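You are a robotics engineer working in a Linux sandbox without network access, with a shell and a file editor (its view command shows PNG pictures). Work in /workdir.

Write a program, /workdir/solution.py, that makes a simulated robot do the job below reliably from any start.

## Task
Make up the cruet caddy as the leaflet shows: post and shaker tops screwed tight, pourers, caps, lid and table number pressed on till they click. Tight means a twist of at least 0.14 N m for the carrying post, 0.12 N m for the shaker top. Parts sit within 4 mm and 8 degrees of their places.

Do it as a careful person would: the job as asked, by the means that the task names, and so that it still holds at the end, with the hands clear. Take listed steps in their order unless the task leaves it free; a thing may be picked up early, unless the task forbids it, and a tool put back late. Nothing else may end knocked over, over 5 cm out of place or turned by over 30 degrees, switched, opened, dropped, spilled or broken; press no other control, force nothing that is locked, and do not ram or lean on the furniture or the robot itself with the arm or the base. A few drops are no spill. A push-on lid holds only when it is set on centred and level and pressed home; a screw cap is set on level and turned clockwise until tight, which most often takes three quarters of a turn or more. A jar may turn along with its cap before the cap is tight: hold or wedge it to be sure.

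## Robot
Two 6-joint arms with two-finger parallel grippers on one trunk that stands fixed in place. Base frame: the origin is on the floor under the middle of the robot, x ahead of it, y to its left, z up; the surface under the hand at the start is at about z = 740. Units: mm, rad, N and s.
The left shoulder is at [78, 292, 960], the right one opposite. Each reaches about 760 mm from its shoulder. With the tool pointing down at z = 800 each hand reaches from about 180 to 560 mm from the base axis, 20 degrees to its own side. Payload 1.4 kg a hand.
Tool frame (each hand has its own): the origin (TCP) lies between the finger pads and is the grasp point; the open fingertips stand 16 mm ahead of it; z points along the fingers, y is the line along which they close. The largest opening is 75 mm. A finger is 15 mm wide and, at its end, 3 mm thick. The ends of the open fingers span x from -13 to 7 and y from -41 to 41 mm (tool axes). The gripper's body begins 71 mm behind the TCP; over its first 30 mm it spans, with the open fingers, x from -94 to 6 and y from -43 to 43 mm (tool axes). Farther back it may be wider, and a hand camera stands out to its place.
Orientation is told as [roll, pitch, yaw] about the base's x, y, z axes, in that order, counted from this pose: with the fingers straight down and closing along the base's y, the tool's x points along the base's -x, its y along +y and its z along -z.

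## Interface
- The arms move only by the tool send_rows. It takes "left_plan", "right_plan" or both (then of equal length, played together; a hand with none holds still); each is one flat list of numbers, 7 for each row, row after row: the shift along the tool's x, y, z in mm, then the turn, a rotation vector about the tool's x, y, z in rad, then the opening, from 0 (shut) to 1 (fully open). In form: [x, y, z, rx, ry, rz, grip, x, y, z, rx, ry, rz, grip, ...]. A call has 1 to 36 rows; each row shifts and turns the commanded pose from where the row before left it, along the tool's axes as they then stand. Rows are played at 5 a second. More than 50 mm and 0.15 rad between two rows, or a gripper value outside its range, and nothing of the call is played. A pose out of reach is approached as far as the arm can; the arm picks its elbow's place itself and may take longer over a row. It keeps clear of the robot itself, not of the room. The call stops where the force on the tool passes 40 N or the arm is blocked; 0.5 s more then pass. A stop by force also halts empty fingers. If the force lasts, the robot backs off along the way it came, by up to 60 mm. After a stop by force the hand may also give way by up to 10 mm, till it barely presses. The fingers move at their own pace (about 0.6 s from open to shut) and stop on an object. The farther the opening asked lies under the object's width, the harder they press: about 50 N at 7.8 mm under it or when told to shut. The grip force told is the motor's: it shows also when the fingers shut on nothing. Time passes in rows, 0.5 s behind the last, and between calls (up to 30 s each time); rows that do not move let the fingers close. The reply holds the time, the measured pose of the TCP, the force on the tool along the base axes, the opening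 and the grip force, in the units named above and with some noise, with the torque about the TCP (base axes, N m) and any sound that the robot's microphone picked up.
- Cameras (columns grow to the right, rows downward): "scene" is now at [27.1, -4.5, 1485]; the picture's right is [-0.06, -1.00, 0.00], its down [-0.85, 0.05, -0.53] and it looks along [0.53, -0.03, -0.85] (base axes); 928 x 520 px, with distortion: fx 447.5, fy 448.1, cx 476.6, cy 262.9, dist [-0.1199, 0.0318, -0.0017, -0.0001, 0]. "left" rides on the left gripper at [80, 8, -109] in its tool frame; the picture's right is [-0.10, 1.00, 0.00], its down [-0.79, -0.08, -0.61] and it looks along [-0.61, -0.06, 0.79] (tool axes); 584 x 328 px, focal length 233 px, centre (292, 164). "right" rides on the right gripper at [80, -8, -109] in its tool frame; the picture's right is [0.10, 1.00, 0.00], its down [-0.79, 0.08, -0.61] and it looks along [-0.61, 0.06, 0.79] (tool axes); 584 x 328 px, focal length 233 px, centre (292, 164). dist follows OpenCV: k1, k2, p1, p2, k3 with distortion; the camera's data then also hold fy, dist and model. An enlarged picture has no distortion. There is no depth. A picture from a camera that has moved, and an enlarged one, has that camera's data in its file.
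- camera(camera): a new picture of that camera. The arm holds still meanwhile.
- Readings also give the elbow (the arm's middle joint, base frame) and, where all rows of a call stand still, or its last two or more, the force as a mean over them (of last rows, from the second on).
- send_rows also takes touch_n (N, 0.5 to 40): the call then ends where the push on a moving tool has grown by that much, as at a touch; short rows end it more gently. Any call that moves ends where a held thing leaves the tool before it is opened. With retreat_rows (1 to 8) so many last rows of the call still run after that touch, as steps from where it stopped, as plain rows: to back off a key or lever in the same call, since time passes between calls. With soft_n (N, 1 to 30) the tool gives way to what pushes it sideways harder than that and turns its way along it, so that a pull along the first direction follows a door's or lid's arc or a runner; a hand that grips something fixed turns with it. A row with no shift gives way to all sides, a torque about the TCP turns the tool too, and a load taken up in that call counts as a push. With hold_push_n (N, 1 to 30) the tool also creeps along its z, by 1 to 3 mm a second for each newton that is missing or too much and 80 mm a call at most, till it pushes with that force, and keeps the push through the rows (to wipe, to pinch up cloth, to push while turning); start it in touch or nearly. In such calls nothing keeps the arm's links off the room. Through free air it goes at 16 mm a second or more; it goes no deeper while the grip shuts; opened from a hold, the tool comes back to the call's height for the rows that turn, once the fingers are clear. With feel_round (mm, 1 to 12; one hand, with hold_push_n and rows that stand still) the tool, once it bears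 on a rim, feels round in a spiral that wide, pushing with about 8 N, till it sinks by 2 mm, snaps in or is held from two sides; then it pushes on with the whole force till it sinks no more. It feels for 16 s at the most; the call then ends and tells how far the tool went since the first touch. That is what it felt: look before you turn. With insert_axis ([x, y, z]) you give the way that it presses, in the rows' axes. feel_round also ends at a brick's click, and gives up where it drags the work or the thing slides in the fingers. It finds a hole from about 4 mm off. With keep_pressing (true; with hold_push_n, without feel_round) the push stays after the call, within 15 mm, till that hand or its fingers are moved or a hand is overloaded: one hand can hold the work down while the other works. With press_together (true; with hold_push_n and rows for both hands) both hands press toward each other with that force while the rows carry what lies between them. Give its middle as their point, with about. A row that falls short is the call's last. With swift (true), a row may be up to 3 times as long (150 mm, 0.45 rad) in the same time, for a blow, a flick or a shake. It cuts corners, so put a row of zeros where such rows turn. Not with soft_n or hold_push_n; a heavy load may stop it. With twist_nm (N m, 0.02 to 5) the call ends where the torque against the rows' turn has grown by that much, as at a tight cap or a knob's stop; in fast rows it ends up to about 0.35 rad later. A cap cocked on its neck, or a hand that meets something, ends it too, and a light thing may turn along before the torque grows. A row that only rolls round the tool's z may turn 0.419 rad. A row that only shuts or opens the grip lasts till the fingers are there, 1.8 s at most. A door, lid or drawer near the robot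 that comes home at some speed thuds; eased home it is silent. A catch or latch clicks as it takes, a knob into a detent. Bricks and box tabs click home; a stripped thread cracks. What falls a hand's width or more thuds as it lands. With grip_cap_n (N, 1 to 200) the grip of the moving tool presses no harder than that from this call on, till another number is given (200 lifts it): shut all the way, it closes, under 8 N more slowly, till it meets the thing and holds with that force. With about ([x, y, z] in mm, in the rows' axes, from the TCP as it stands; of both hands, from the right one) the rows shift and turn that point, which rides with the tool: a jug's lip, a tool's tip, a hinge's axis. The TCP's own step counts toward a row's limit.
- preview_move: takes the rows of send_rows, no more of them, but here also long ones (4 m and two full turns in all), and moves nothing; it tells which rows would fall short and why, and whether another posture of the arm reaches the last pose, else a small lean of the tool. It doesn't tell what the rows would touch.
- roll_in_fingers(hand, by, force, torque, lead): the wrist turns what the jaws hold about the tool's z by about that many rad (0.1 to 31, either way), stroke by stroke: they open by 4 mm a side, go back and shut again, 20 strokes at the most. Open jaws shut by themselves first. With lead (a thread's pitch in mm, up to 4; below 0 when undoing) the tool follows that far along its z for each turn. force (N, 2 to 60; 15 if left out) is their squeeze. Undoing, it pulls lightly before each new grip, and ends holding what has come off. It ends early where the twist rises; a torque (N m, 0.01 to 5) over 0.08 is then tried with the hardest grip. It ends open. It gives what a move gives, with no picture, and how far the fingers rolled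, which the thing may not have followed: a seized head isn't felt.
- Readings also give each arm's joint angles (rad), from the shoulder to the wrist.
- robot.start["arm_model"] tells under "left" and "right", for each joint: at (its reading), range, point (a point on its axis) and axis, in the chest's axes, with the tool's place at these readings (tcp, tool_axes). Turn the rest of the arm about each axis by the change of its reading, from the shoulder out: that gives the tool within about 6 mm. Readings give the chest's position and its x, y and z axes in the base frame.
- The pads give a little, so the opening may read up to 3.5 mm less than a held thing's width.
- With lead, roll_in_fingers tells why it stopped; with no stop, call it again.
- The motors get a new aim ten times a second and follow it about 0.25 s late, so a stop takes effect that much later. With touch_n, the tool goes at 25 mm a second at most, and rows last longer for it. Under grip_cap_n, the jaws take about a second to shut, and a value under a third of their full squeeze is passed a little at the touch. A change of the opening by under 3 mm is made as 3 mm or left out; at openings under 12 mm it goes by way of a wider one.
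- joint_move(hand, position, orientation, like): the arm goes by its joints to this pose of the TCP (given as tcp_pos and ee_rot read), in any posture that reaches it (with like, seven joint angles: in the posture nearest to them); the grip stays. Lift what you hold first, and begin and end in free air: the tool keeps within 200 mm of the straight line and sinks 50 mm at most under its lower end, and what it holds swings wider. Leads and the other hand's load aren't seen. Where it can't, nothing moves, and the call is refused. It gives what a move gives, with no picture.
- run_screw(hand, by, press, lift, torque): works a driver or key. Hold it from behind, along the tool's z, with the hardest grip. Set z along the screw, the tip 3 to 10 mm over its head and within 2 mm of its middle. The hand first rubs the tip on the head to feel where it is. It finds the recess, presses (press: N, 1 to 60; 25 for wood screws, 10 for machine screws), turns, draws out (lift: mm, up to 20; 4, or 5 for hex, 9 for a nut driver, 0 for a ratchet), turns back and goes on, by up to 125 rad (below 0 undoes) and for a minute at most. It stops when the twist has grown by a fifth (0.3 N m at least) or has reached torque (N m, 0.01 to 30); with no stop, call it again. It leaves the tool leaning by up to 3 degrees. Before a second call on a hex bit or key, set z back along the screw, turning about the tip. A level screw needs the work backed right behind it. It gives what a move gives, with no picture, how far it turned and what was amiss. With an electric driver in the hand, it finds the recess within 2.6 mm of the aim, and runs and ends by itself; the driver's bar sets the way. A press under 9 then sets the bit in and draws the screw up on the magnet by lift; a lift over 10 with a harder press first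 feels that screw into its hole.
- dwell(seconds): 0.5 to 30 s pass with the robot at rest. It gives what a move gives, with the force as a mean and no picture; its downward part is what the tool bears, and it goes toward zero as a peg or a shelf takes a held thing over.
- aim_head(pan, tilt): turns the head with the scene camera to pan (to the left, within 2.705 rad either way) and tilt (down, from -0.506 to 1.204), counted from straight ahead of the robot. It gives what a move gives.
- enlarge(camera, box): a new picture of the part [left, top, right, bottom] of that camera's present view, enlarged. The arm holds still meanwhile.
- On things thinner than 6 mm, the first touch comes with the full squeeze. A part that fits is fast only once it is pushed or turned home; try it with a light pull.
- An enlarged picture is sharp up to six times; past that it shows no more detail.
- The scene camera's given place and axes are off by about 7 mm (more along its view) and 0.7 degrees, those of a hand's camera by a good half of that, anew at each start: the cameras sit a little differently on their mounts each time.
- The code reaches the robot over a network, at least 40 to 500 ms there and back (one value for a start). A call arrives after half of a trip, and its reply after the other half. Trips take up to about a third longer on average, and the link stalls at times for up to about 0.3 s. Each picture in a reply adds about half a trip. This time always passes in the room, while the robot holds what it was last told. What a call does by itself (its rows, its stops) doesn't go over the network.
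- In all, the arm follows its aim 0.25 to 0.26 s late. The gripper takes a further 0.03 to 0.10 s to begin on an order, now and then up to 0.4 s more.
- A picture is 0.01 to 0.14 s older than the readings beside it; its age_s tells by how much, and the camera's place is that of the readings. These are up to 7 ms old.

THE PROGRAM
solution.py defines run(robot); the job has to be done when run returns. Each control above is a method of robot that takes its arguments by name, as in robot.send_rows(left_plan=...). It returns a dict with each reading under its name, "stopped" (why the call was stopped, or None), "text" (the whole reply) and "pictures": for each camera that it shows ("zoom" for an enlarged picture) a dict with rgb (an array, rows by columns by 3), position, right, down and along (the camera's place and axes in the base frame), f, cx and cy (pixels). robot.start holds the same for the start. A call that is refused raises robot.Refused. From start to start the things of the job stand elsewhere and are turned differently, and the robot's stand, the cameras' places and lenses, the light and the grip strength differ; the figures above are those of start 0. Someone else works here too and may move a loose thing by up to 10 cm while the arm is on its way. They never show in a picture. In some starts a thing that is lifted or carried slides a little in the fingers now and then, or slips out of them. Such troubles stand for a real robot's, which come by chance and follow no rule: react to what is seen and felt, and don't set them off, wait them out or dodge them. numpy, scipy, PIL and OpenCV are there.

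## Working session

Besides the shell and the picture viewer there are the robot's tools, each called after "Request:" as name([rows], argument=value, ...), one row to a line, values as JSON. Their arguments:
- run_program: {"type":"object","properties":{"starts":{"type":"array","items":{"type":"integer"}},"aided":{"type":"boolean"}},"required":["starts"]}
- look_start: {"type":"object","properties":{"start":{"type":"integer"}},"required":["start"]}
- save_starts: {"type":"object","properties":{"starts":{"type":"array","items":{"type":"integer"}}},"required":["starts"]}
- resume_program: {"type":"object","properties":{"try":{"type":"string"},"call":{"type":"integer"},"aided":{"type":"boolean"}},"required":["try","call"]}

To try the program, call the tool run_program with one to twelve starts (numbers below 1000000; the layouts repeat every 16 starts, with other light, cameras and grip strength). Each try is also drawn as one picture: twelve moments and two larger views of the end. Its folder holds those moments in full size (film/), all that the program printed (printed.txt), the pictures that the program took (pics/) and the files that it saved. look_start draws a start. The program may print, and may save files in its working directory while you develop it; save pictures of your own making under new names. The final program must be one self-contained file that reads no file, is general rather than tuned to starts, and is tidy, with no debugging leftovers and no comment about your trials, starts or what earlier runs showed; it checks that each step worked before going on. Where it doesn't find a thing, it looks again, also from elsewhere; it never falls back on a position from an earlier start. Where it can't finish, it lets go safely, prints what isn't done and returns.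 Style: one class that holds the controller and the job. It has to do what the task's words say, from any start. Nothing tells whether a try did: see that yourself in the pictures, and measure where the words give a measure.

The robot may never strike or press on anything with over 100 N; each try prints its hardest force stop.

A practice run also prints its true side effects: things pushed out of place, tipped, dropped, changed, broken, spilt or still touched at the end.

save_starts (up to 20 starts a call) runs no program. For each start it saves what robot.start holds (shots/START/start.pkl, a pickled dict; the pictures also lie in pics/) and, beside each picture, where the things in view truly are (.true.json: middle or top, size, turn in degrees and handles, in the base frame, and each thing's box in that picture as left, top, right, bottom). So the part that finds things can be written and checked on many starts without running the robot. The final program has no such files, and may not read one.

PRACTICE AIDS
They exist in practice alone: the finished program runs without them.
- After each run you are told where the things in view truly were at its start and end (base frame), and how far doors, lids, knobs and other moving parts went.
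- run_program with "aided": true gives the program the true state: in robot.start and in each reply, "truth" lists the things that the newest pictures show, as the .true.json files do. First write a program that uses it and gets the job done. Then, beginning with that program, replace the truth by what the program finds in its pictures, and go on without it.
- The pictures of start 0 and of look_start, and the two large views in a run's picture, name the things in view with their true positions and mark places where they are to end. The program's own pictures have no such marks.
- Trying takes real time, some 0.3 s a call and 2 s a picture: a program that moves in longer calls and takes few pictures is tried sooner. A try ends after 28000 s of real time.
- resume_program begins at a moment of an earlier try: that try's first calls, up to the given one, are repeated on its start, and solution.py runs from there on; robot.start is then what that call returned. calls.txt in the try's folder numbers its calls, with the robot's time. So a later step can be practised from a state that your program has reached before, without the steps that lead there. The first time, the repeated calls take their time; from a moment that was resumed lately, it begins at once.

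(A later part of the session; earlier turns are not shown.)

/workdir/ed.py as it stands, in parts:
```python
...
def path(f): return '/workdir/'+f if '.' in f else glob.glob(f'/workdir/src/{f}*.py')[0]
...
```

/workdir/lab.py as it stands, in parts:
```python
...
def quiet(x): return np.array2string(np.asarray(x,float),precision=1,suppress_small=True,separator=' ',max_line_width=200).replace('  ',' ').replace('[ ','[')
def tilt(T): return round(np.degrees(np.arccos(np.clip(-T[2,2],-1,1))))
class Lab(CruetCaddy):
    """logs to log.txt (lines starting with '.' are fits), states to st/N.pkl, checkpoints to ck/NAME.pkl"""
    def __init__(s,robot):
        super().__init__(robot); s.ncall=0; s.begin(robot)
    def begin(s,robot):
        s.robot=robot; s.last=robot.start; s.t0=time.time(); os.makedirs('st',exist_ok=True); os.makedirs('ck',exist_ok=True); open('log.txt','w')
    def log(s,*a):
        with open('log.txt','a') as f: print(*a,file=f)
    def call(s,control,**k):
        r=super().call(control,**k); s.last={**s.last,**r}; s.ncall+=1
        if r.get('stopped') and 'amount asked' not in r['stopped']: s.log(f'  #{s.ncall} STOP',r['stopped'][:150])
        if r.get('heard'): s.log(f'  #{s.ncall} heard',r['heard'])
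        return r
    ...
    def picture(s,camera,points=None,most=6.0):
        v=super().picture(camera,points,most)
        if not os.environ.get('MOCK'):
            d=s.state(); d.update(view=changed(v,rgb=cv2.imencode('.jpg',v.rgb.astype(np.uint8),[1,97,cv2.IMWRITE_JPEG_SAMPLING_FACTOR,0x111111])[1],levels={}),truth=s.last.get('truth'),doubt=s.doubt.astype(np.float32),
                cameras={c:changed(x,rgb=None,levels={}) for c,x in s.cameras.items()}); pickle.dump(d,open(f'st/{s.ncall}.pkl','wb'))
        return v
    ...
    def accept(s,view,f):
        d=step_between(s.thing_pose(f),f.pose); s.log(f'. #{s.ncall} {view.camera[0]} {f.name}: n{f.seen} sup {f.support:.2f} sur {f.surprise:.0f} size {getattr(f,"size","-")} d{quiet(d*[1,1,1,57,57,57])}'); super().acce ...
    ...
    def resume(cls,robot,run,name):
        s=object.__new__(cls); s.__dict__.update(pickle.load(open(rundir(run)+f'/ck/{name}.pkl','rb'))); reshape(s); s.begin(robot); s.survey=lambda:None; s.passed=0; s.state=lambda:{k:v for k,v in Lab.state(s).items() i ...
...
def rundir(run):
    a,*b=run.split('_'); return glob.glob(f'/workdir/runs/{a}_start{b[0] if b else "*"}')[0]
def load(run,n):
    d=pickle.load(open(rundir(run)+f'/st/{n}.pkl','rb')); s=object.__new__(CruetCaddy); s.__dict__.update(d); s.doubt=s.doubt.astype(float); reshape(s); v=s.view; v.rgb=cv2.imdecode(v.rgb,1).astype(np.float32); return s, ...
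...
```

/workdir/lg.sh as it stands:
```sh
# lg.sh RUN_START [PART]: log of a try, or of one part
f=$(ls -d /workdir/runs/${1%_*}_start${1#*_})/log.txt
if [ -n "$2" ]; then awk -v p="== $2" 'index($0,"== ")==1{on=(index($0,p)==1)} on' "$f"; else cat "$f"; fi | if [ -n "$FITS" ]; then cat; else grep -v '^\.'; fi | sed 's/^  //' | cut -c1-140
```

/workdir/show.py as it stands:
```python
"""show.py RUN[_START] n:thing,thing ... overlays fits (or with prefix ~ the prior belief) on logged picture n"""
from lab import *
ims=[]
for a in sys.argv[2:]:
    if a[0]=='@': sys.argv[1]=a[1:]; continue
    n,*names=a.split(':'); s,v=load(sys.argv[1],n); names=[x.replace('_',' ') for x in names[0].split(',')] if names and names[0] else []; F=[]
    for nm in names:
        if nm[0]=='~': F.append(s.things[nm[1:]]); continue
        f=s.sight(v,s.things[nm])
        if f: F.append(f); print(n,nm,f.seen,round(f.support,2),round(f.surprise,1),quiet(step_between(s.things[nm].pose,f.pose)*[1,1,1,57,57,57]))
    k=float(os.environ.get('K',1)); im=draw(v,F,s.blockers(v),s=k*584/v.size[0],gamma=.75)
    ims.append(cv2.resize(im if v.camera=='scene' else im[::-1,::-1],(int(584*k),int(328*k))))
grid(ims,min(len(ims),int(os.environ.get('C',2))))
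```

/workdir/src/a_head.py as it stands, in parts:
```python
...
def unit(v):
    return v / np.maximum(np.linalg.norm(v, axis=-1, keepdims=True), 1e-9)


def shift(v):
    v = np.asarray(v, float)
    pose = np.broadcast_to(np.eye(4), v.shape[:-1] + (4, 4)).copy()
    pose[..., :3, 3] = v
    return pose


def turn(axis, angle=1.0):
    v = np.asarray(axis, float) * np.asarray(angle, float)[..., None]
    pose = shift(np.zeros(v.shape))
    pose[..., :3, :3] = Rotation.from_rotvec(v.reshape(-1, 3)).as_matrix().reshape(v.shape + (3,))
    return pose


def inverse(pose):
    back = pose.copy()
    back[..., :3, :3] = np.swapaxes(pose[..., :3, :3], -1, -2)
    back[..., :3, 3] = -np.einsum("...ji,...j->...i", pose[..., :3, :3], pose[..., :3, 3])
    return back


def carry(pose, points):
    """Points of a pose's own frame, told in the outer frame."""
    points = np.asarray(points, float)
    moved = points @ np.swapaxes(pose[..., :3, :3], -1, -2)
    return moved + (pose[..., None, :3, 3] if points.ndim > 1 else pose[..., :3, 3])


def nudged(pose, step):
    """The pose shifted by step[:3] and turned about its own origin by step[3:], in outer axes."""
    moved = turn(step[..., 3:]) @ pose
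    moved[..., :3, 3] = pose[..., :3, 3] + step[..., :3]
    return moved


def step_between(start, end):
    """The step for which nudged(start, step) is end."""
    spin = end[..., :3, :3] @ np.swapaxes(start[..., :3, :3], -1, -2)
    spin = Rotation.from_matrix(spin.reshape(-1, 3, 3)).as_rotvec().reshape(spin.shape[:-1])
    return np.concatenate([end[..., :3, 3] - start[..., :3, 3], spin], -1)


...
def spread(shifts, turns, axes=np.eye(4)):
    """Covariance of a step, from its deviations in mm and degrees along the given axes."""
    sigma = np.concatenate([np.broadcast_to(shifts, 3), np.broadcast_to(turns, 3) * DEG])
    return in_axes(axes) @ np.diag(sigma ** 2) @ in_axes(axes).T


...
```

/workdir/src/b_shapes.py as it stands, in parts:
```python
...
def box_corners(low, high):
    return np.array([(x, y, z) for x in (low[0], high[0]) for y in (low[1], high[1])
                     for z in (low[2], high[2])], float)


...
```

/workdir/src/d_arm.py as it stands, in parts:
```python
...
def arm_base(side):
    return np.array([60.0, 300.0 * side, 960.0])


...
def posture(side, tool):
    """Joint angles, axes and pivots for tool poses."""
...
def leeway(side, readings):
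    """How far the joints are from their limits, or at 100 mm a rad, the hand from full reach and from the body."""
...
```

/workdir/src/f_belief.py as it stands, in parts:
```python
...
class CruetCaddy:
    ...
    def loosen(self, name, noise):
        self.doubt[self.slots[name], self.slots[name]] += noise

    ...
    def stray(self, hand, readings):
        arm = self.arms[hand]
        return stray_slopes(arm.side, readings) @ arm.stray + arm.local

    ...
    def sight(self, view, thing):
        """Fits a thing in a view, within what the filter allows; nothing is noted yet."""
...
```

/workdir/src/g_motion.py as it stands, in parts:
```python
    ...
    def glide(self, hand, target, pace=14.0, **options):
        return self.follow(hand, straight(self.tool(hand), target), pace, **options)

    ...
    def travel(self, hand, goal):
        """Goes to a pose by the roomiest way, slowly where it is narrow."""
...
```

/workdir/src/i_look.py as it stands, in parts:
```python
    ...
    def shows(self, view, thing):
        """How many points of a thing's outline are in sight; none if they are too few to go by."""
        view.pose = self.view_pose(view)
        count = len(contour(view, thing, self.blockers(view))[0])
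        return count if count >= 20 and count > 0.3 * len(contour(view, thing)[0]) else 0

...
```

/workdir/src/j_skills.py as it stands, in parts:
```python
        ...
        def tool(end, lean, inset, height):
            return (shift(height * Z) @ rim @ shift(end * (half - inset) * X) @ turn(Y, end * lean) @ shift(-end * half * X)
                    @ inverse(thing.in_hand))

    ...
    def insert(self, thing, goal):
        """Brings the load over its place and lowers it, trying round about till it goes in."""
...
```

```bash
cd /workdir; rm -rf runs/039*/pics; FITS=1 ./lg.sh 039_39 | head -90
```

```text
== menu #282 clock 436 real 0
. #290 s menu: n277 sup 0.94 sur 1 size 1 d[0.9 -0.4 -1.2 0.3 0.1 0. ]
. #291 s holder: n221 sup 0.61 sur 3 size 1 d[0.9 -0.2 -2.  0.1 -0.3 0.1]
#291 move menu cost 3.7 right place  from[579.7 -389.1] tilt 16 z102
. #293 r block: n200 sup 0.59 sur 4 size 0 d[1.2 0.2 0.6 0.2 -0.  0.5]
. #293 r stand: n148 sup 0.95 sur 1 size 0 d[0.3 -0.4 0.5 -0.1 -0. -0.1]
. #294 r menu: n182 sup 0.91 sur 3 size 0 d[0.2 -0.5 -0.2 -0.2 0.1 -0.4]
. #296 r menu: n295 sup 0.88 sur 23 size 0 d[0.4 -3.1 0.2 -0.4 -0.4 -0.1]
#299 grip w2.9
. #301 r menu: n231 sup 0.80 sur 2 size 0 d[1. -2.9 0.4 -1.6 -0.6 0. ]
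#301 move menu cost 1.3 right place  
. #304 r block: n147 sup 0.96 sur 2 size 0 d[0.6 2.1 0.9 0.2 0. -0.1]
. #305 r block: n174 sup 0.96 sur 1 size 0 d[0.2 0.1 0.3 0. -0.1 0.1]
. #305 r menu: n180 sup 0.87 sur 1 size 1 d[0.1 -1.4 -0.1 -0.7 -0.1 0.1]
. #306 s block: n97 sup 0.86 sur 0 size 0 d[-0.2 0.2 0.4 -0.  0. -0. ]
. #306 s menu: n188 sup 0.95 sur 1 size 1 d[1. -1.7 -0.2 -0.8 -0.1 -0. ]
. #309 r block: n167 sup 0.92 sur 1 size 0 d[0.1 0.4 0.3 0.  0. -0.1]
. #310 r block: n185 sup 0.94 sur 0 size 0 d[0.  0.1 0.3 0. -0.  0. ]
. #310 r menu: n189 sup 0.91 sur 1 size 0.5 d[-0.5 0.3 -0.1 0.1 0.2 -0.1]
. #311 s block: n110 sup 0.91 sur 1 size 0 d[-0.3 0.2 0.5 -0. -0. -0. ]
. #311 s menu: n175 sup 0.95 sur 3 size 0.5 d[1.5 -0.6 -0.9 -0.2 -0.2 0.1]
#326 lowered left -0.8 F[0.7, -0.4, 0.9] off[3. -0.3 14.7] 10deg tilt 6
#327 hooked True F[-6.8, 0.4, -1.5] off[2.4 0.8 9.2] 1deg
#335 lowered left 0.3 F[5.6, -3.2, 10.6]  tilt 16
. #339 r block: n145 sup 0.94 sur 2 size 0 d[1. -0.6 1.1 -0.  0. -0.1]
. #340 r menu: n233 sup 0.92 sur 1 size 0 d[0.2 0.5 -0.5 -0.1 0.2 -0.2]
. #341 s menu: n163 sup 0.94 sur 2 size 0 d[1.2 0.3 -1.5 0.2 -0.1 0. ]
#341 inspected menu off[-0.5 0.2 -0.7] 0deg true-est[1.8 -5.8 0.3] tilt 0
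== napkins #342 clock 498 real 39
#350 s NOT SEEN holder n276 sup 0.30 sur 1
. #351 s napkins: n483 sup 0.90 sur 3 size 1 d[-0.6 0.9 2. -0.1 -0.2 -0.1]
#363 scan scene: found [] missing ['holder']
#363 move napkins cost 2.7 right place  from[311.1 -391.7] tilt 15 z64
. #365 r block: n173 sup 0.93 sur 3 size 0 d[-2.4 1.5 -0.8 0.1 0.2 0.1]
. #365 r stand: n135 sup 0.95 sur 1 size 0 d[0.5 0.5 -0.1 0. -0.  0. ]
. #366 r napkins: n316 sup 0.90 sur 5 size 0 d[0.5 0.1 -0.5 0.2 -0.1 0.5]
. #368 r napkins: n363 sup 0.86 sur 4 size 0 d[-0.3 0.3 -0.1 0.3 -0.2 0.3]
#370 grip w20.4
. #372 r napkins: n269 sup 0.91 sur 5 size 0 d[-0. -0.3 -1.8 -0.2 -0.1 -0.5]
#372 move napkins cost 2.5 right place  
#374 r NOT SEEN block n149 sup 0.26 sur 4
#375 r NOT SEEN block n144 sup 0.26 sur 1
. #375 r napkins: n235 sup 0.89 sur 1 size 1 d[0.  0.1 -0.5 -0.2 -0.  0.1]
. #376 s block: n121 sup 0.83 sur 2 size 0 d[-0.4 0.2 -0.1 -0.  0.  0.1]
. #376 s napkins: n527 sup 0.88 sur 17 size 4 d[5.8 1.6 9.9 -0.1 -4.2 -0.1]
#376 s MOVED napkins [6.4 1.4 9. -0.1 -4.2 -0.1]
. #384 r block: n191 sup 0.82 sur 19 size 3 d[10.4 3.1 2.7 -0.  0.1 -0.3]
. #385 r block: n176 sup 0.90 sur 1 size 0 d[0.1 -0.1 0.3 0. -0.  0. ]
. #385 r napkins: n203 sup 0.75 sur 19 size 4 d[-6.1 7.7 -7.1 3.7 5.3 -1.9]
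#385 r MOVED napkins [-5.4 7.2 -6.9 3.7 5.2 -1.9]
. #386 s block: n134 sup 0.62 sur 11 size 3 d[-10.4 -2.3  0.3  0.  0.  0.3]
#386 s NOT SEEN napkins n531 sup 0.21 sur 2
#387 witness at 311 angle 79
. #388 r block: n193 sup 0.86 sur 9 size 3 d[9.2 2.1 0.1 -0. -0.1 -0.3]
. #389 l block: n241 sup 0.80 sur 25 size 0 d[-8.9 -2.1 -0.2 -0.2 0.4 0.1]
. #390 l block: n156 sup 0.84 sur 4 size 0 d[-0.1 0.2 0.4 0.1 -0.2 0.2]
. #390 l napkins: n420 sup 0.92 sur 2 size 12 d[0.5 -9.8 1. -3.7 -1.4 2.4]
#390 l MOVED napkins [1. -9.9 0.8 -3.7 -1.4 2.4]
. #391 s hidden block
. #391 s napkins: n227 sup 0.87 sur 12 size 4 d[-0.7 -4.2 -6.4 -0.4 -0.6 -1.1]
. #392 r block: n176 sup 0.90 sur 1 size 0 d[0.1 -0.1 0.1 0.  0. -0. ]
. #392 r napkins: n200 sup 0.95 sur 8 size 4 d[-0.4 6.4 4.4 1.8 0.7 1.1]
#407 lowered left 0.5 F[2.8, 0.7, 4.0] off[-3. -0.2 16.7] 6deg tilt 21
#408 hooked True F[1.3, -1.2, 20.4] off[-2.8 -2.4 16.3] 2deg
#417 lowered left 6.6 F[-2.9, -3.3, 29.0]  tilt 15
. #421 r block: n157 sup 0.86 sur 30 size 0 d[-8.2 -0.1 0.3 0.  0.1 0.5]
#422 r NOT SEEN napkins n246 sup 0.24 sur 3
. #423 s hidden napkins
. #428 l block: n268 sup 0.87 sur 1 size 0 d[1. -0.7 0.6 -0. -0.2 -0.1]
#429 l NOT SEEN napkins n327 sup 0.46 sur 10
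#430 s NOT SEEN napkins n434 sup 0.25 sur 16
. #432 l block: n232 sup 0.75 sur 1 size 0 d[-0.5 0.4 0.9 -0.  0.1 0. ]
#433 l NOT SEEN napkins n365 sup 0.33 sur 15
#434 s NOT SEEN napkins n519 sup 0.26 sur 14
#434 inspected napkins off[-0. 0. -0.] 0deg 
#434 RECOVER the napkins does not sit in its place
. #443 s block: n567 sup 0.77 sur 9 size 1 d[-3.5 -0.4 1.7 -0. -0. -0.1]
. #444 s holder: n273 sup 0.55 sur 7 size 1 d[12.9 2.3 -1.3 0.2 0.  2.8]
#456 scan scene: found [] missing ['napkins']
. #458 r block: n135 sup 0.89 sur 1 size 0 d[0.9 0.9 0.3 0.1 -0. -0.1]
. #458 r stand: n118 sup 0.89 sur 1 size 0 d[-0.3 -0.2 -1.1 0.1 0.1 -0. ]
. #458 r menu: n128 sup 0.93 sur 1 size 0 d[0.4 0.2 -0. -0. -0. -0.1]
#459 scan right: found [] missing ['napkins']
. #462 l block: n97 sup 0.83 sur 0 size 0 d[1.1 0.5 -1.1 0.1 -0.  0.1]
. #462 l stand: n30 sup 0.90 sur 0 size 0 d[0.1 0. -0.4 0. -0.  0. ]
. #462 l menu: n53 sup 0.80 sur 0 size 0 d[-0.2 -0.  0.2 0. -0.1 -0. ]
. #462 l vinegar: n102 sup 0.81 sur 1 size 0 d[0.3 -1.1 -0.8 -0. -0.  0. ]
#463 scan left: found [] missing ['napkins']
. #466 r block: n136 sup 0.78 sur 1 size 0 d[0.6 0.8 0.2 0.1 -0.1 0.1]
. #466 r vinegar: n72 sup 0.84 sur 1 size 0 d[0.1 0.1 -0.6 -0.  0.1 -0. ]
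```

View /workdir/runs/039_start39/film.png

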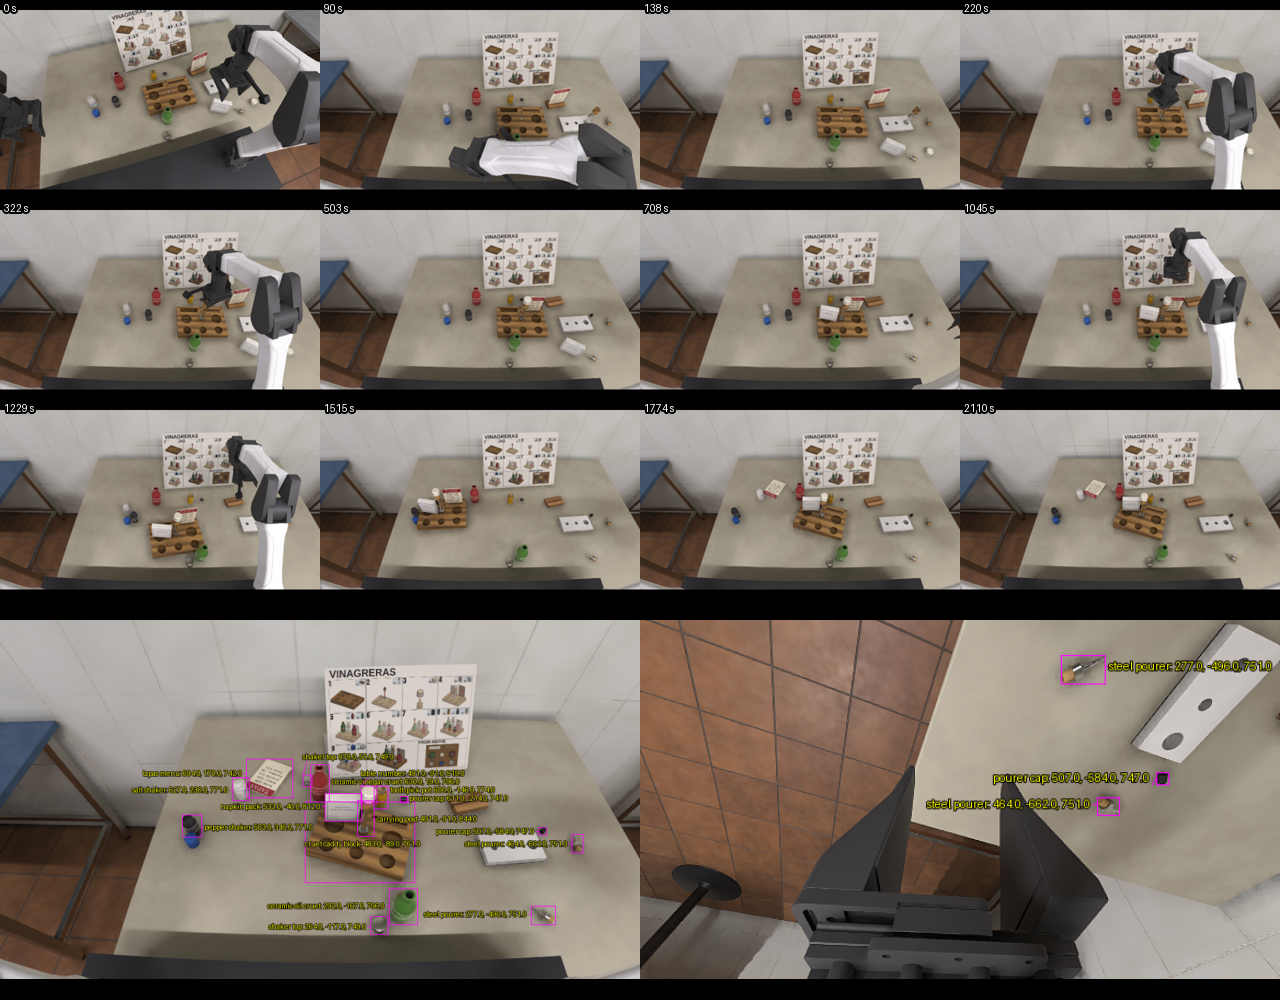

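```bash
cd /workdir; ./lg.sh 039_39 | grep -v 'scan ' | sed -n '28,75p'; head -c 600 runs/039_start39/calls.txt; echo; ls runs/039_start39
```

```text
#434 s NOT SEEN napkins n519 sup 0.26 sur 14
#434 inspected napkins off[-0. 0. -0.] 0deg 
#434 RECOVER the napkins does not sit in its place
#476 l NOT SEEN block n118 sup 0.43 sur 2
#504 l NOT SEEN stand n42 sup 0.18 sur 0
#537 move napkins cost 7.0 right table [310. -295.] from[515. -442.2] tilt 15 z64
#540 r NOT SEEN napkins n500 sup 0.11 sur 14
#541 s NOT SEEN napkins n635 sup 0.13 sur 9
#541 RECOVER the napkins is not where it was
#552 s NOT SEEN napkins n601 sup 0.15 sur 6
#623 r NOT SEEN block n255 sup 0.32 sur 10
#623 r NOT SEEN menu n115 sup 0.40 sur 5
#623 r NOT SEEN oil n100 sup 0.37 sur 1
#623 r NOT SEEN vinegar n102 sup 0.33 sur 1
#625 RECOVER the right arm did not get where it was going
#637 s NOT SEEN block n563 sup 0.16 sur 1
#639 s NOT SEEN pepper n394 sup 0.16 sur 2
#654 l NOT SEEN block n206 sup 0.09 sur 1
#654 l NOT SEEN menu n107 sup 0.19 sur 0
#657 l NOT SEEN block n206 sup 0.30 sur 2
#657 l NOT SEEN menu n66 sup 0.20 sur 2
#657 l NOT SEEN oil n63 sup 0.45 sur 1
#661 r NOT SEEN block n233 sup 0.19 sur 3
#661 r NOT SEEN menu n62 sup 0.05 sur 1
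#664 r NOT SEEN block n125 sup 0.09 sur 1
#664 r NOT SEEN menu n80 sup 0.21 sur 2
#668 l NOT SEEN block n163 sup 0.34 sur 3
#668 l NOT SEEN menu n30 sup 0.20 sur 0
#671 l NOT SEEN block n114 sup 0.24 sur 1
#674 l NOT SEEN block n133 sup 0.28 sur 2
#674 l NOT SEEN menu n34 sup 0.42 sur 1
#674 l NOT SEEN oil n124 sup 0.27 sur 3
#678 r NOT SEEN block n90 sup 0.22 sur 2
#685 l NOT SEEN block n77 sup 0.16 sur 0
#685 l NOT SEEN menu n27 sup 0.20 sur 2
#689 r NOT SEEN block n180 sup 0.31 sur 2
#689 r NOT SEEN menu n49 sup 0.34 sur 6
#689 r NOT SEEN oil n97 sup 0.42 sur 2
#693 l NOT SEEN block n109 sup 0.25 sur 12
#693 l NOT SEEN stand n37 sup 0.27 sur 0
#693 l NOT SEEN oil n90 sup 0.35 sur 0
#697 r NOT SEEN block n296 sup 0.21 sur 3
#697 r NOT SEEN menu n60 sup 0.39 sur 5
#697 r NOT SEEN oil n43 sup 0.37 sur 0
#701 l NOT SEEN block n125 sup 0.35 sur 0
#701 l NOT SEEN menu n52 sup 0.30 sur 1
#709 l NOT SEEN block n186 sup 0.25 sur 1
#713 r NOT SEEN block n172 sup 0.13 sur 2
1 3.2 s send_rows
2 6.6 s send_rows
3 7.9 s aim_head
4 8.0 s camera
5 8.2 s enlarge
6 8.3 s enlarge
7 8.4 s enlarge
8 8.6 s enlarge
9 8.7 s enlarge
10 8.9 s enlarge
11 9.1 s enlarge
12 9.2 s enlarge
13 9.3 s enlarge
14 9.5 s enlarge
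15 9.6 s enlarge
16 9.7 s enlarge
17 39.9 s enlarge
18 40.0 s enlarge
19 40.1 s enlarge
20 40.2 s enlarge
21 40.4 s enlarge
22 40.5 s enlarge
23 40.7 s enlarge
24 40.8 s enlarge
25 40.9 s enlarge
26 41.1 s enlarge
27 41.2 s enlarge
28 41.4 s enlarge
29 54.9 s enlarge
30 60.9 s send_rows
31 61.0 s camera
32 64.9 s send_rows
33 65.0 s camera
34 68.9 s send_rows
35 68
calls.txt
ck
film
film.png
log.txt
printed.txt
solution.py
st
```

```bash
cd /workdir; K=1.1 C=2 ./py show.py 039_39 374:~block,~napkins 376:~block,~napkins 384:~block,~napkins 389:~block,~napkins
```

```text
(no output)
```

View /workdir/tmp/a.png

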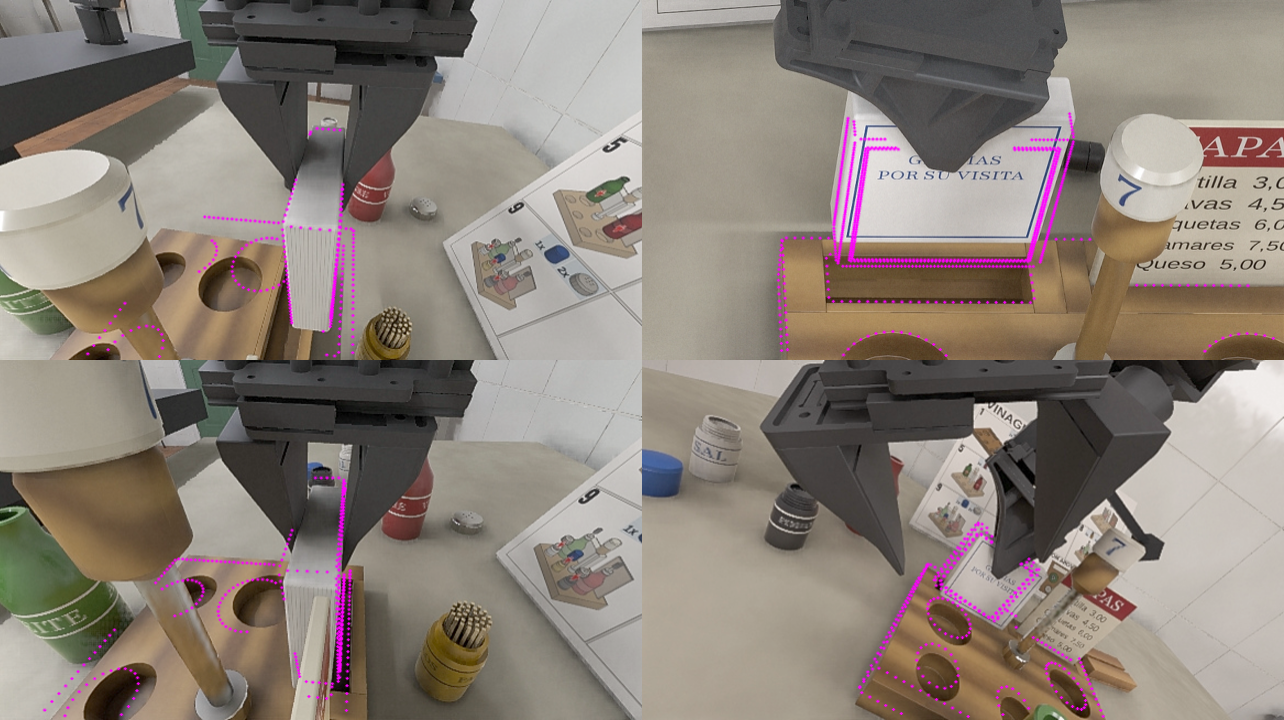

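```bash
cd /workdir; cat > tmp/t2.py <<'EOF'
from lab import *
for run,n in [('039_39',k) for k in (304,309,339,365,374,376,384,388,392,421,623)]+[('038_39',1120),('038_39',1125)]:
    s,v=load(run,n); a=s.arms['right']; p=posture(-1,a.reading); q=posture(-1,s.tool('right'))
    print(n,'read',quiet(np.degrees(p.angles)),f'{p.stretch:.0f}','lee',round(float(leeway(-1,a.reading)),2),'aim-read',quiet(step_between(a.reading,a.aim)*[1,1,1,57,57,57]))
print(quiet(np.degrees(a.stray[:6])),quiet(np.degrees(a.stray[-3:])))
m=pickle.load(open('shots/7/start.pkl','rb'))['arm_model']['right']; print([j['range'] for j in m['joints']] if 'joints' in m else m)
EOF
./py tmp/t2.py | cut -c1-400
```

```text
304 read [3.  54.3 45.5 85.1 102.9 -89.9] 497 lee 0.04 aim-read [-0. -2.5 -1.4 -0.2 0.2 -0.3]
309 read [3.3 54.3 52.2 78.5 104.8 -89.8] 488 lee 0.16 aim-read [0.1 -1.1 0.  0.3 0.3 -0.2]
339 read [4.2 55.2 44.4 86.3 105.1 -88.9] 498 lee 0.02 aim-read [-0.8 -3.3 -0.2 -0.1 0.2 0.2]
365 read [22.1  8.5 119.9 53.8 104.3 78.8] 310 lee 0.59 aim-read [-0.9 -0.2 -0.7 0.1 -0.1 0.4]
374 read [-19.  66.1 27.3 87. 104.5 68.1] 513 lee 0.01 aim-read [-3.8 -1.3 -0.9 0.1 0.8 -0.4]
376 read [-19.  66.  27.4 86.5 104.5 68.1] 513 lee 0.01 aim-read [-5.8 -1.8 -0.6 -0.1 1.2 -0.4]
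384 read [-18.5 73.8 18.3 89.8 105.5 68.8] 516 lee -0.04 aim-read [-11.2 -7.8 -19.4 -2.3  7.  0. ]
388 read [-18.5 73.5 19.  89.5 105.4 68.9] 516 lee -0.03 aim-read [-11.  -6.9 -19.  -2.1  7.  0. ]
392 read [-18.5 73.4 19.1 89.5 105.3 68.9] 516 lee -0.03 aim-read [-11.  -6.7 -19.  -2.  7.  0. ]
421 read [-18.9 53.5 59.3 71.9 107.8 60.9] 476 lee 0.28 aim-read [-1.2 -0.1 0.9 0.3 -0. -0.4]
623 read [-8.3 69.7 13.8 87.8 85.7 73.2] 517 lee -0.03 aim-read [-1.4 -0.4 2.7 -0.2 -0.3 0.4]
1120 read [-19.5 68.8 23.1 89.5 102.3 67.8] 515 lee -0.03 aim-read [-1.8 -0.6 1.3 0.3 0.  0.1]
1125 read [-19.  63.3 38.1 77.5 103.9 67.7] 505 lee 0.09 aim-read [-1.7 -1.2 -1.2 0.  0.3 -0.2]
[-0.5 0.6 0.4 -4.5 0.8 -3. ] [0.1 -0.3 -0.9]
{'at': [-0.34348, 0.00017, 0.0, 1.6427, 1.50273, 1.57202, -0.33423], 'range': [[-2.58309, 3.01942], [-1.53589, 2.05949], [0.0, 0.0], [0.03491, 3.05433], [-1.53589, 1.53589], [0.03491, 3.10669], [-2.05949, 2.05949]], 'point': [[60.0, -300.0, -40.9], [78.8, -306.7, 0.0], [78.8, -306.7, 0.0], [78.9, -306.7, 264.0], [313.0, -390.5, 306.2], [349.9, -403.7, 232.1], [312.6, -390.4, 196.9]], 'axis': [[0.0
```

```bash
cd /workdir; cat > solution.py <<'EOF'
import sys; sys.path.insert(0,'/workdir')
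from lab import *
def run(robot):
    s=Lab.resume(robot,'038_39','menu'); h='right'; a=s.arms[h]
    base=load('039_39',374)[0].arms[h].reading
    B=shift(arm_base(-1)); base=shift(40*Z)@B@turn(Z,.3)@inverse(B)@base
    rad=unit((carry(base,KNUCKLE)-arm_base(-1))*[1,1,0]); acr=np.cross(Z,rad)
    def pose(r,p): return nudged(base,np.r_[r*rad,p*DEG*acr])
    def go(r,p,first=False):
        T=pose(r,p); T=nudged(T,s.stray(h,T))
        if first: s.travel(h,T)
        else: s.glide(h,T,8.)
        for k in range(2):
            rep=s.call('dwell',seconds=.5+k); v=s.picture(h); keep=s.doubt.copy()
            s.loosen(h+' local',spread(10,2.5)); f=s.sight(v,s.things['block']); s.doubt=keep
            dev=step_between(v.pose@inverse(a.mount),s.things['block'].pose@inverse(f.pose)@v.pose@inverse(a.mount)) if f else np.zeros(6)
            s.log(r,p,'q',quiet(np.degrees(rep[h+'_joint angles'])[[1,3,4]]),'ik',quiet(np.degrees(posture(-1,a.reading).angles[1:4])),f'{posture(-1,a.reading).stretch:.0f}','F',quiet(rep[h+'_force']),f and f'sup {f.support:.2f}','dev',quiet(dev*[1,1,1,57,57,57]))
    go(-80,0,True)
    for r,p in ((-50,0),(-35,0),(-25,0),(-18,0),(-12,0),(-35,0),(-80,0),(-90,6),(-100,12),(-105,15),(-110,18),(-80,0),(0,-15),(20,-15),(35,-15),(45,-15),(0,-15),(-80,0)): go(r,p)
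EOF
```

```text
(no output)
```

Request:
resume_program(try="038_start39", call=281)

```text
start 39: the program ran to its end; ended at 536 s after 95 calls; force stops 0; side effects: none; picture: runs/040_start39/film.png
truly, at the start (base frame, mm): cruet caddy block middle [465.0, -190.0, 761.0], turned -90.0 degrees; ceramic oil cruet middle [340.0, -141.0, 796.0], turned -4.0 degrees; ceramic vinegar cruet middle [598.0, 36.0, 796.0], turned 100.0 degrees; salt shaker middle [529.0, 188.0, 771.0], turned 113.0 degrees; pepper shaker middle [494.0, 72.0, 771.0], turned -25.0 degrees; toothpick pot middle [600.0, -146.0, 774.0], turned -113.0 degrees; napkin pack middle [315.0, -398.0, 782.0], turned 60.0 degrees; tapas menu middle [583.0, -395.0, 806.0], turned -78.0 degrees; carrying post middle [457.0, -527.0, 818.0], turned -86.0 degrees; table number middle [299.0, -593.0, 752.0], turned 36.0 degrees; steel pourer middle [277.0, -496.0, 751.0], turned 50.0 degrees; pourer cap middle [507.0, -584.0, 747.0], turned -51.0 degrees; steel pourer middle [464.0, -662.0, 751.0], turned -13.0 degrees; pourer cap middle [611.0, -214.0, 747.0], turned -100.0 degrees; shaker top middle [264.0, -117.0, 749.0], turned -23.0 degrees; shaker top middle [679.0, 50.0, 749.0], turned -13.0 degrees
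truly, at the end (base frame, mm): cruet caddy block middle [465.0, -189.0, 761.0], turned -90.0 degrees; ceramic oil cruet middle [340.0, -141.0, 796.0], turned -4.0 degrees; ceramic vinegar cruet middle [598.0, 36.0, 796.0], turned 100.0 degrees; salt shaker middle [529.0, 188.0, 771.0], turned 113.0 degrees; pepper shaker middle [494.0, 72.0, 771.0], turned -25.0 degrees; toothpick pot middle [600.0, -146.0, 774.0], turned -113.0 degrees; carrying post middle [473.0, -189.0, 844.0], turned -53.0 degrees; table number middle [473.0, -189.0, 919.0], turned 108.0 degrees; steel pourer middle [277.0, -496.0, 751.0], turned 50.0 degrees; steel pourer middle [464.0, -662.0, 751.0], turned -13.0 degrees; pourer cap middle [611.0, -214.0, 747.0], turned -100.0 degrees; shaker top middle [264.0, -117.0, 749.0], turned -23.0 degrees; shaker top middle [679.0, 50.0, 749.0], turned -13.0 degrees; toothpick pot lid middle [469.0, 180.0, 755.0], turned 151.0 degrees; leaflet middle [807.0, -207.0, 873.0], turned -84.0 degrees
```

```bash
cd /workdir; rm -rf runs/040*/pics; awk 'NR%2==0' runs/040*/log.txt | cut -c1-170
```

```text
-80 0 q [36.8 71.1 72.8] ik [37.2 70.3 73. ] 455 F [-3.3 -2.3 -0.7] sup 0.98 dev [0.5 -1.1 -0.5 -0.2 -0.2 0.2]
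-50 0 q [45.5 56.5 78.5] ik [46.1 55.5 78.8] 482 F [-4.3 -2.7 -0.1] None dev [0. 0. 0. 0. 0. 0.]
-35 0 q [50.4 47.9 82.1] ik [51.1 46.7 82.6] 495 F [-3.9 -2.4 -1.6] None dev [0. 0. 0. 0. 0. 0.]
-25 0 q [55. 39.4 86. ] ik [55.9 37.9 86.6] 505 F [-3.5 -2.3 -1. ] None dev [0. 0. 0. 0. 0. 0.]
-18 0 q [57. 35.7 87.5] ik [58.1 33.6 88.4] 509 F [-0.5 -0.1 0.8] None dev [0. 0. 0. 0. 0. 0.]
-12 0 q [58.5 33.2 88.5] ik [59.7 30.8 89.6] 511 F [-3. -1.9 -0.6] None dev [0. 0. 0. 0. 0. 0.]
-35 0 q [47.8 53.1 78.9] ik [48.4 52. 79.3] 488 F [4.4 3. 1.3] None dev [0. 0. 0. 0. 0. 0.]
-80 0 q [36.3 71.9 71.9] ik [36.8 71.2 72.1] 453 F [1.4 1.9 -0.4] sup 0.98 dev [0.7 -0.8 -0.4 -0.1 0. -0.4]
-90 6 q [41.3 64.2 81.1] ik [41.8 63.5 81.2] 468 F [-3.4 -2.5 -2. ] sup 0.98 dev [0.7 0.4 -0.  0. -0.1 -0.1]
-100 12 q [44.6 60. 87.5] ik [45.2 59.1 87.8] 476 F [1.7 0.1 -0.2] sup 0.98 dev [1.8 0. -0.3 0. -0.2 -0.1]
-105 15 q [44.6 60. 87.5] ik [45.2 59.1 87.8] 476 F [0.9 1.1 0.3] sup 0.98 dev [1.7 0. -0.3 0. -0.2 -0.1]
-110 18 q [44.5 61.1 87.6] ik [45. 60.3 87.9] 474 F [0.2 0. 1.2] sup 0.97 dev [1.9 0.2 -0.3 0. -0.2 -0.2]
-80 0 q [37.5 70.3 72.8] ik [38. 69.6 73. ] 456 F [4. 2.7 0.9] sup 0.98 dev [-0.3 -0.2 0. -0.  0.  0.1]
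0 -15 q [41.4 64.2 59.7] ik [42. 63.2 60. ] 469 F [-3.5 -2.3 -0.9] None dev [0. 0. 0. 0. 0. 0.]
20 -15 q [46.9 54.6 63.9] ik [47.6 53.4 64.4] 486 F [-5. -2.4 -1.1] None dev [0. 0. 0. 0. 0. 0.]
35 -15 q [52.6 44.4 68.5] ik [53.5 42.8 69.2] 500 F [-5.8 -2.9 -0.2] None dev [0. 0. 0. 0. 0. 0.]
45 -15 q [56.9 36.4 72.3] ik [58.2 34. 73.3] 508 F [-2.3 -2.4 0.5] None dev [0. 0. 0. 0. 0. 0.]
0 -15 q [40.8 65.8 58.6] ik [41.4 64.8 58.9] 466 F [4.1 3.7 0.3] None dev [0. 0. 0. 0. 0. 0.]
-80 0 q [36.3 71.9 72.3] ik [36.8 71.2 72.5] 453 F [-1.9 -1.2 -0.5] sup 0.98 dev [0.9 -1.2 -0.6 -0.2 -0.1 -0.2]
```

```bash
cd /workdir; cat > tmp/t3.py <<'EOF'
from lab import *
have=sorted(int(f.split('/')[-1][:-4]) for f in glob.glob(rundir('040_39')+'/st/*.pkl'))
for n in have[1::2]:
    s,v=load('040_39',n); h='right'; t0=s.tool(h); s.loosen(h+' local',spread(8,2)); used=[]
    for name in ('leaflet','vinegar','pepper','salt','oil','pot','block'):
        if name in s.things and s.shows(v,s.things[name]):
            f=s.sight(v,s.things[name])
            if f and f.support>.55: s.accept(v,f); used.append(name[:3])
    p=posture(-1,s.arms[h].reading); print(n,quiet(np.degrees(p.angles[1:4])),f'{p.stretch:.0f}',used,quiet(step_between(t0,s.tool(h))*[1,1,1,57,57,57]))
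EOF
./py tmp/t3.py
```

```text
286 [37.2 70.3 73. ] 455 ['vin', 'pep', 'sal'] [0.7 -1.8 -0. -0. -0.2 0.1]
291 [46.1 55.5 78.8] 482 ['vin', 'pep', 'sal'] [0.5 -1.9 -0.7 -0. -0.2 0.2]
296 [51.1 46.7 82.6] 495 ['vin', 'pep', 'sal'] [-1.6 -0.6 -0.2 -0.1 -0.3 0.3]
301 [55.9 37.9 86.6] 505 ['vin', 'pep', 'sal'] [-1.5 -1. -0.8 -0.1 -0.2 0.3]
306 [58.1 33.6 88.4] 509 ['vin', 'pep', 'sal'] [-3.1 -0.7 -0.7 -0.1 -0.4 0.2]
311 [59.7 30.8 89.6] 511 ['vin', 'pep', 'sal'] [-3.1 -1.3 -1. -0.2 -0.3 0.2]
316 [48.4 52. 79.3] 488 ['vin', 'pep', 'sal'] [-0.1 -1.3 -1.3 -0.1 -0.2 0.1]
321 [36.8 71.2 72.1] 453 ['vin', 'pep', 'sal'] [0.1 -1.2 -0.1 -0.1 -0.1 0.2]
326 [41.8 63.5 81.2] 468 ['vin', 'pep', 'sal'] [-0.4 -0.  0.7 -0. -0.3 0.3]
331 [45.2 59.1 87.8] 476 ['pep', 'sal', 'blo'] [0.3 -0.8 0.5 0. -0.5 0. ]
336 [45.2 59.1 87.8] 476 ['pep', 'sal', 'blo'] [-0. -0.7 0.1 0.1 -0.6 -0. ]
341 [45. 60.3 87.9] 474 ['pep', 'sal', 'oil', 'blo'] [0.2 -0.3 -0.3 0.1 -0.6 -0. ]
346 [38. 69.6 73. ] 456 ['vin', 'pep', 'sal'] [-0.8 0.3 0.3 -0.2 -0.  0.3]
351 [42. 63.2 60. ] 469 ['vin', 'pep', 'sal'] [-1.6 -1.1 -0.3 -0.1 -0.3 -0. ]
356 [47.6 53.4 64.4] 486 ['vin', 'pep', 'sal'] [-1.2 0.3 0.3 -0.3 0.1 0.1]
361 [53.5 42.8 69.2] 500 ['vin', 'pep', 'sal'] [-2.  0.2 -0.2 -0.3 -0.  0.1]
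366 [58.2 34. 73.3] 508 ['vin', 'pep', 'sal'] [-2.6 -1.3 -0.3 -0.3 -0.1 -0.1]
371 [41.4 64.8 58.9] 466 ['vin', 'pep', 'sal'] [-1.3 -2. -0.8 -0.1 -0.3 -0.1]
376 [36.8 71.2 72.5] 453 ['vin', 'pep', 'sal'] [0.6 -1.6 -0.1 -0.1 -0.2 0.1]
```

```bash
cd /workdir; cat >> lab.py <<'EOF'
def revive(robot,run,n):
    s=load(run,n)[0]; s.__class__=Lab; del s.view,s.truth; s.passed=0; s.begin(robot); return s
EOF
cat > solution.py <<'EOF'
import sys; sys.path.insert(0,'/workdir')
from lab import *
def run(robot):
    s=revive(robot,'039_39',374); h='right'; a=s.arms[h]
    def look(tag):
        rep=s.call('dwell',seconds=.5); v=s.picture(h); keep=s.doubt.copy()
        s.loosen(h+' local',spread(10,2.5)); f=s.sight(v,s.things['block']); s.doubt=keep
        dev=step_between(v.pose@inverse(a.mount),s.things['block'].pose@inverse(f.pose)@v.pose@inverse(a.mount)) if f else np.zeros(6)
        s.log(tag,s.ncall,'q',quiet(np.degrees(rep[h+'_joint angles'])[[0,1,3,4,5,6]]),'F',quiet(rep[h+'_force']),quiet(10*np.array(rep[h+'_torque'])),f and f'sup {f.support:.2f}','dev',quiet(dev*[1,1,1,57,57,57]))
    look('a'); s.picture('scene',carry(a.reading,box_corners((-250,-250,-350),(250,250,100)))); look('b')
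    T=s.tool(h)
    for d in ((0,15,0),(0,30,0),(-10,50,0),(-10,50,-15),(-10,30,-15),(0,0,-15),(0,0,0)):
        s.glide(h,shift(d)@T,6.); look(str(d))
EOF
```

```text
(no output)
```

Request:
resume_program(try="039_start39", call=374)

```text
start 39: the program ran to its end; ended at 564 s after 26 calls; force stops 0; side effects: cruet napkins is still touched; picture: runs/041_start39/film.png
truly, at the start (base frame, mm): cruet caddy block middle [465.0, -190.0, 761.0], turned -90.0 degrees; ceramic oil cruet middle [340.0, -141.0, 796.0], turned -4.0 degrees; ceramic vinegar cruet middle [598.0, 36.0, 796.0], turned 100.0 degrees; salt shaker middle [529.0, 188.0, 771.0], turned 113.0 degrees; pepper shaker middle [494.0, 72.0, 771.0], turned -25.0 degrees; toothpick pot middle [600.0, -146.0, 774.0], turned -113.0 degrees; napkin pack middle [315.0, -398.0, 782.0], turned 60.0 degrees; tapas menu middle [583.0, -395.0, 806.0], turned -78.0 degrees; carrying post middle [457.0, -527.0, 818.0], turned -86.0 degrees; table number middle [299.0, -593.0, 752.0], turned 36.0 degrees; steel pourer middle [277.0, -496.0, 751.0], turned 50.0 degrees; pourer cap middle [507.0, -584.0, 747.0], turned -51.0 degrees; steel pourer middle [464.0, -662.0, 751.0], turned -13.0 degrees; pourer cap middle [611.0, -214.0, 747.0], turned -100.0 degrees; shaker top middle [264.0, -117.0, 749.0], turned -23.0 degrees; shaker top middle [679.0, 50.0, 749.0], turned -13.0 degrees
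truly, at the end (base frame, mm): cruet caddy block middle [465.0, -189.0, 761.0], turned -90.0 degrees; ceramic oil cruet middle [340.0, -141.0, 796.0], turned -4.0 degrees; ceramic vinegar cruet middle [598.0, 36.0, 796.0], turned 100.0 degrees; salt shaker middle [529.0, 188.0, 771.0], turned 113.0 degrees; pepper shaker middle [494.0, 72.0, 771.0], turned -25.0 degrees; toothpick pot middle [600.0, -146.0, 774.0], turned -113.0 degrees; napkin pack middle [515.0, -145.0, 832.0], turned 90.0 degrees; tapas menu middle [527.0, -246.0, 814.0], turned 90.0 degrees; carrying post middle [473.0, -189.0, 844.0], turned -53.0 degrees; table number middle [473.0, -189.0, 919.0], turned 108.0 degrees; steel pourer middle [277.0, -496.0, 751.0], turned 50.0 degrees; pourer cap middle [507.0, -584.0, 747.0], turned -51.0 degrees; steel pourer middle [464.0, -662.0, 751.0], turned -13.0 degrees; pourer cap middle [611.0, -214.0, 747.0], turned -100.0 degrees; shaker top middle [264.0, -117.0, 749.0], turned -23.0 degrees; shaker top middle [679.0, 50.0, 749.0], turned -13.0 degrees
```

```bash
cd /workdir; cat runs/041*/log.txt | cut -c1-170; K=1.8 C=1 ./py show.py 041_39 377
```

```text
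a 376 q [18.9 64.8 30.  85.4 75.4 -68.1] F [8.3 3.3 0.6] [-0.3 0.4 0.1] sup 0.90 dev [-4.8 -1.4 -2.6 0.  0.1 0. ]
b 379 q [18.9 64.8 30.  85.4 75.4 -68.1] F [9.  2.3 -0.1] [-0.6 0.  0.2] sup 0.91 dev [-4.9 -1.4 -2.5 -0.  0.  0. ]
(0, 15, 0) 382 q [20.4 69.9 19.4 88.9 75.7 -66.7] F [0.9 0.7 0.9] [0.2 -0.2 0.2] sup 0.82 dev [-9.4 -5.7 -4.7 -0.1 0.4 0. ]
(0, 30, 0) 385 q [20.6 67.5 24.5 85.7 75.7 -66.6] F [-7. -3.1 -0.8] [0.5 -0.3 0.3] sup 0.86 dev [-7.5 -4.5 -3.5 -0.1 0.4 0.1]
(-10, 50, 0) 388 q [23.9 69.2 21.8 87.8 76.5 -62.9] F [0.5 -0.9 -0.1] [0.5 0. 0.5] sup 0.85 dev [-8.4 -6.5 -4.4 0.1 0.3 -0.1]
(-10, 50, -15) 391 q [24.6 71.7 19.4 87.  75.6 -62.3] F [3.1 1.8 -0.6] [-0.5 0.2 -0.2] sup 0.93 dev [-9. -6.2 -4.6 -0.2 0.3 -0.1]
(-10, 30, -15) 394 q [22.3 63.7 35.3 79.4 75. -65.1] F [-9.1 -3.1 -0.3] [0.6 -0.2 0.2] sup 0.86 dev [-7.6 -2.1 -6.1 -0.4 1.1 0.1]
(0, 0, -15) 397 q [18.6 65.  36.  83.  74.1 -68.1] F [4. 4. 5.9] [3. -1.3 0. ] sup 0.91 dev [-1.5 1.8 -0.6 0.5 -0.  0.1]
(0, 0, 0) 400 q [19.2 67.5 26.1 88.4 78. -67.9] F [-2.8 -1.2 -1.3] [0.1 0.2 0.2] sup 0.86 dev [-6.9 -4. -3. -0.1 0.1 -0.2]
```

```bash
cd /workdir; ls runs/041*/pics | tail -3; ls runs/041*/pics | wc -l; sed -n '370,392p' runs/039_start39/calls.txt | tr '\n' ';'; echo; sed -n '372,380p' runs/041_start39/calls.txt| tr '\n' ';'; echo; cat > tmp/t4.py <<'EOF'
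from lab import *
for run,n in (('039_39',374),('039_39',375),('039_39',384),('039_39',385),('039_39',388),('039_39',421),('041_39',376),('038_39',1120),('038_39',1121),('038_39',1125)):
    s,v=load(run,n); h='right'; a=s.arms[h]; t0=s.tool(h); s.loosen(h+' local',spread(14,2.5)); f=s.sight(v,s.things['block'])
    dev=step_between(t0,s.things['block'].pose@inverse(f.pose)@t0)
    print(n,'read',quiet(a.reading[:3,3]),'tool',quiet(t0[:3,3]),'block',quiet(s.things['block'].pose[:3,3]),f'sup {f.support:.2f}',quiet(dev*[1,1,1,57,57,57]))
EOF
./py tmp/t4.py
```

```text
437_right.png
440_right.json
440_right.png
22
370 522.5 s send_rows;371 524.7 s send_rows;372 524.8 s enlarge;373 536.5 s send_rows;374 536.6 s camera;375 536.9 s enlarge;376 537.2 s enlarge;377 539.2 s send_rows;378 541.0 s send_rows;379 541.8 s send_rows;380 542.8 s send_rows;381 543.6 s send_rows;382 544.5 s send_rows;383 545.3 s send_rows;384 545.4 s camera;385 545.6 s enlarge;386 546.6 s enlarge;387 554.0 s send_rows;388 554.0 s camera;389 554.3 s camera;390 554.5 s enlarge;391 555.2 s enlarge;392 555.7 s enlarge;
372 524.8 s enlarge;373 536.5 s send_rows;374 536.6 s camera;375 537.7 s dwell;376 537.8 s camera;377 538.2 s enlarge;378 539.4 s dwell;379 539.5 s camera;380 541.8 s send_rows;
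374 read [523.9 -138.2 867.4] tool [521.8 -126.2 869.8] block [463.9 -182.8 740.1] sup 0.70 [13.9 5.7 11.3 5. -5.1 -1.4]
375 read [525.9 -137.6 867.1] tool [523.8 -125.7 869.6] block [463.9 -182.8 740.1] sup 0.74 [7.5 2.7 11.9 3.2 -4.9 -1.2]
384 read [529.2 -137.3 840.1] tool [528.4 -125.3 843. ] block [463.5 -182.6 740.1] sup 0.82 [-10.7 -2.8 -3.  0.1  0.1  0.3]
385 read [529.2 -137.4 840.1] tool [527.5 -125.5 840.5] block [473.1 -179.6 740.1] sup 0.90 [-0.1 0.2 -0.4 0.  0. -0. ]
388 read [528.9 -138.2 839.8] tool [527. -127. 840.] block [463.6 -182.5 740.1] sup 0.86 [-9.1 -2. -0.4 0.1 0.2 0.3]
421 read [471.5 -144.3 835.5] tool [467.4 -132.8 835.4] block [468.8 -181.9 740.1] sup 0.87 [8.8 0.1 -0.4 -0.  0.1 -0.4]
376 read [525.4 -137.9 865.8] tool [523.3 -126.  868.3] block [463.9 -182.8 740.1] sup 0.90 [-4.8 -1.4 -2.7 0.  0.1 0. ]
1120 read [524. -140.7 862.6] tool [520.7 -128.9 864.1] block [462.6 -183.5 740.2] sup 0.56 [20.1 11.5 8.  6.5 -3.8 -0.9]
1121 read [525.2 -140.2 867.6] tool [522. -128.4 869.3] block [462.6 -183.5 740.2] sup 0.60 [24.7 22.9 17.4 -0.8 -4.6 1. ]
1125 read [529.2 -138.4 843.9] tool [525.7 -127.1 846.2] block [462.8 -182.9 740.2] sup 0.94 [-1.7 -0.4 -0.4 -0.1 0.  0.2]
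```

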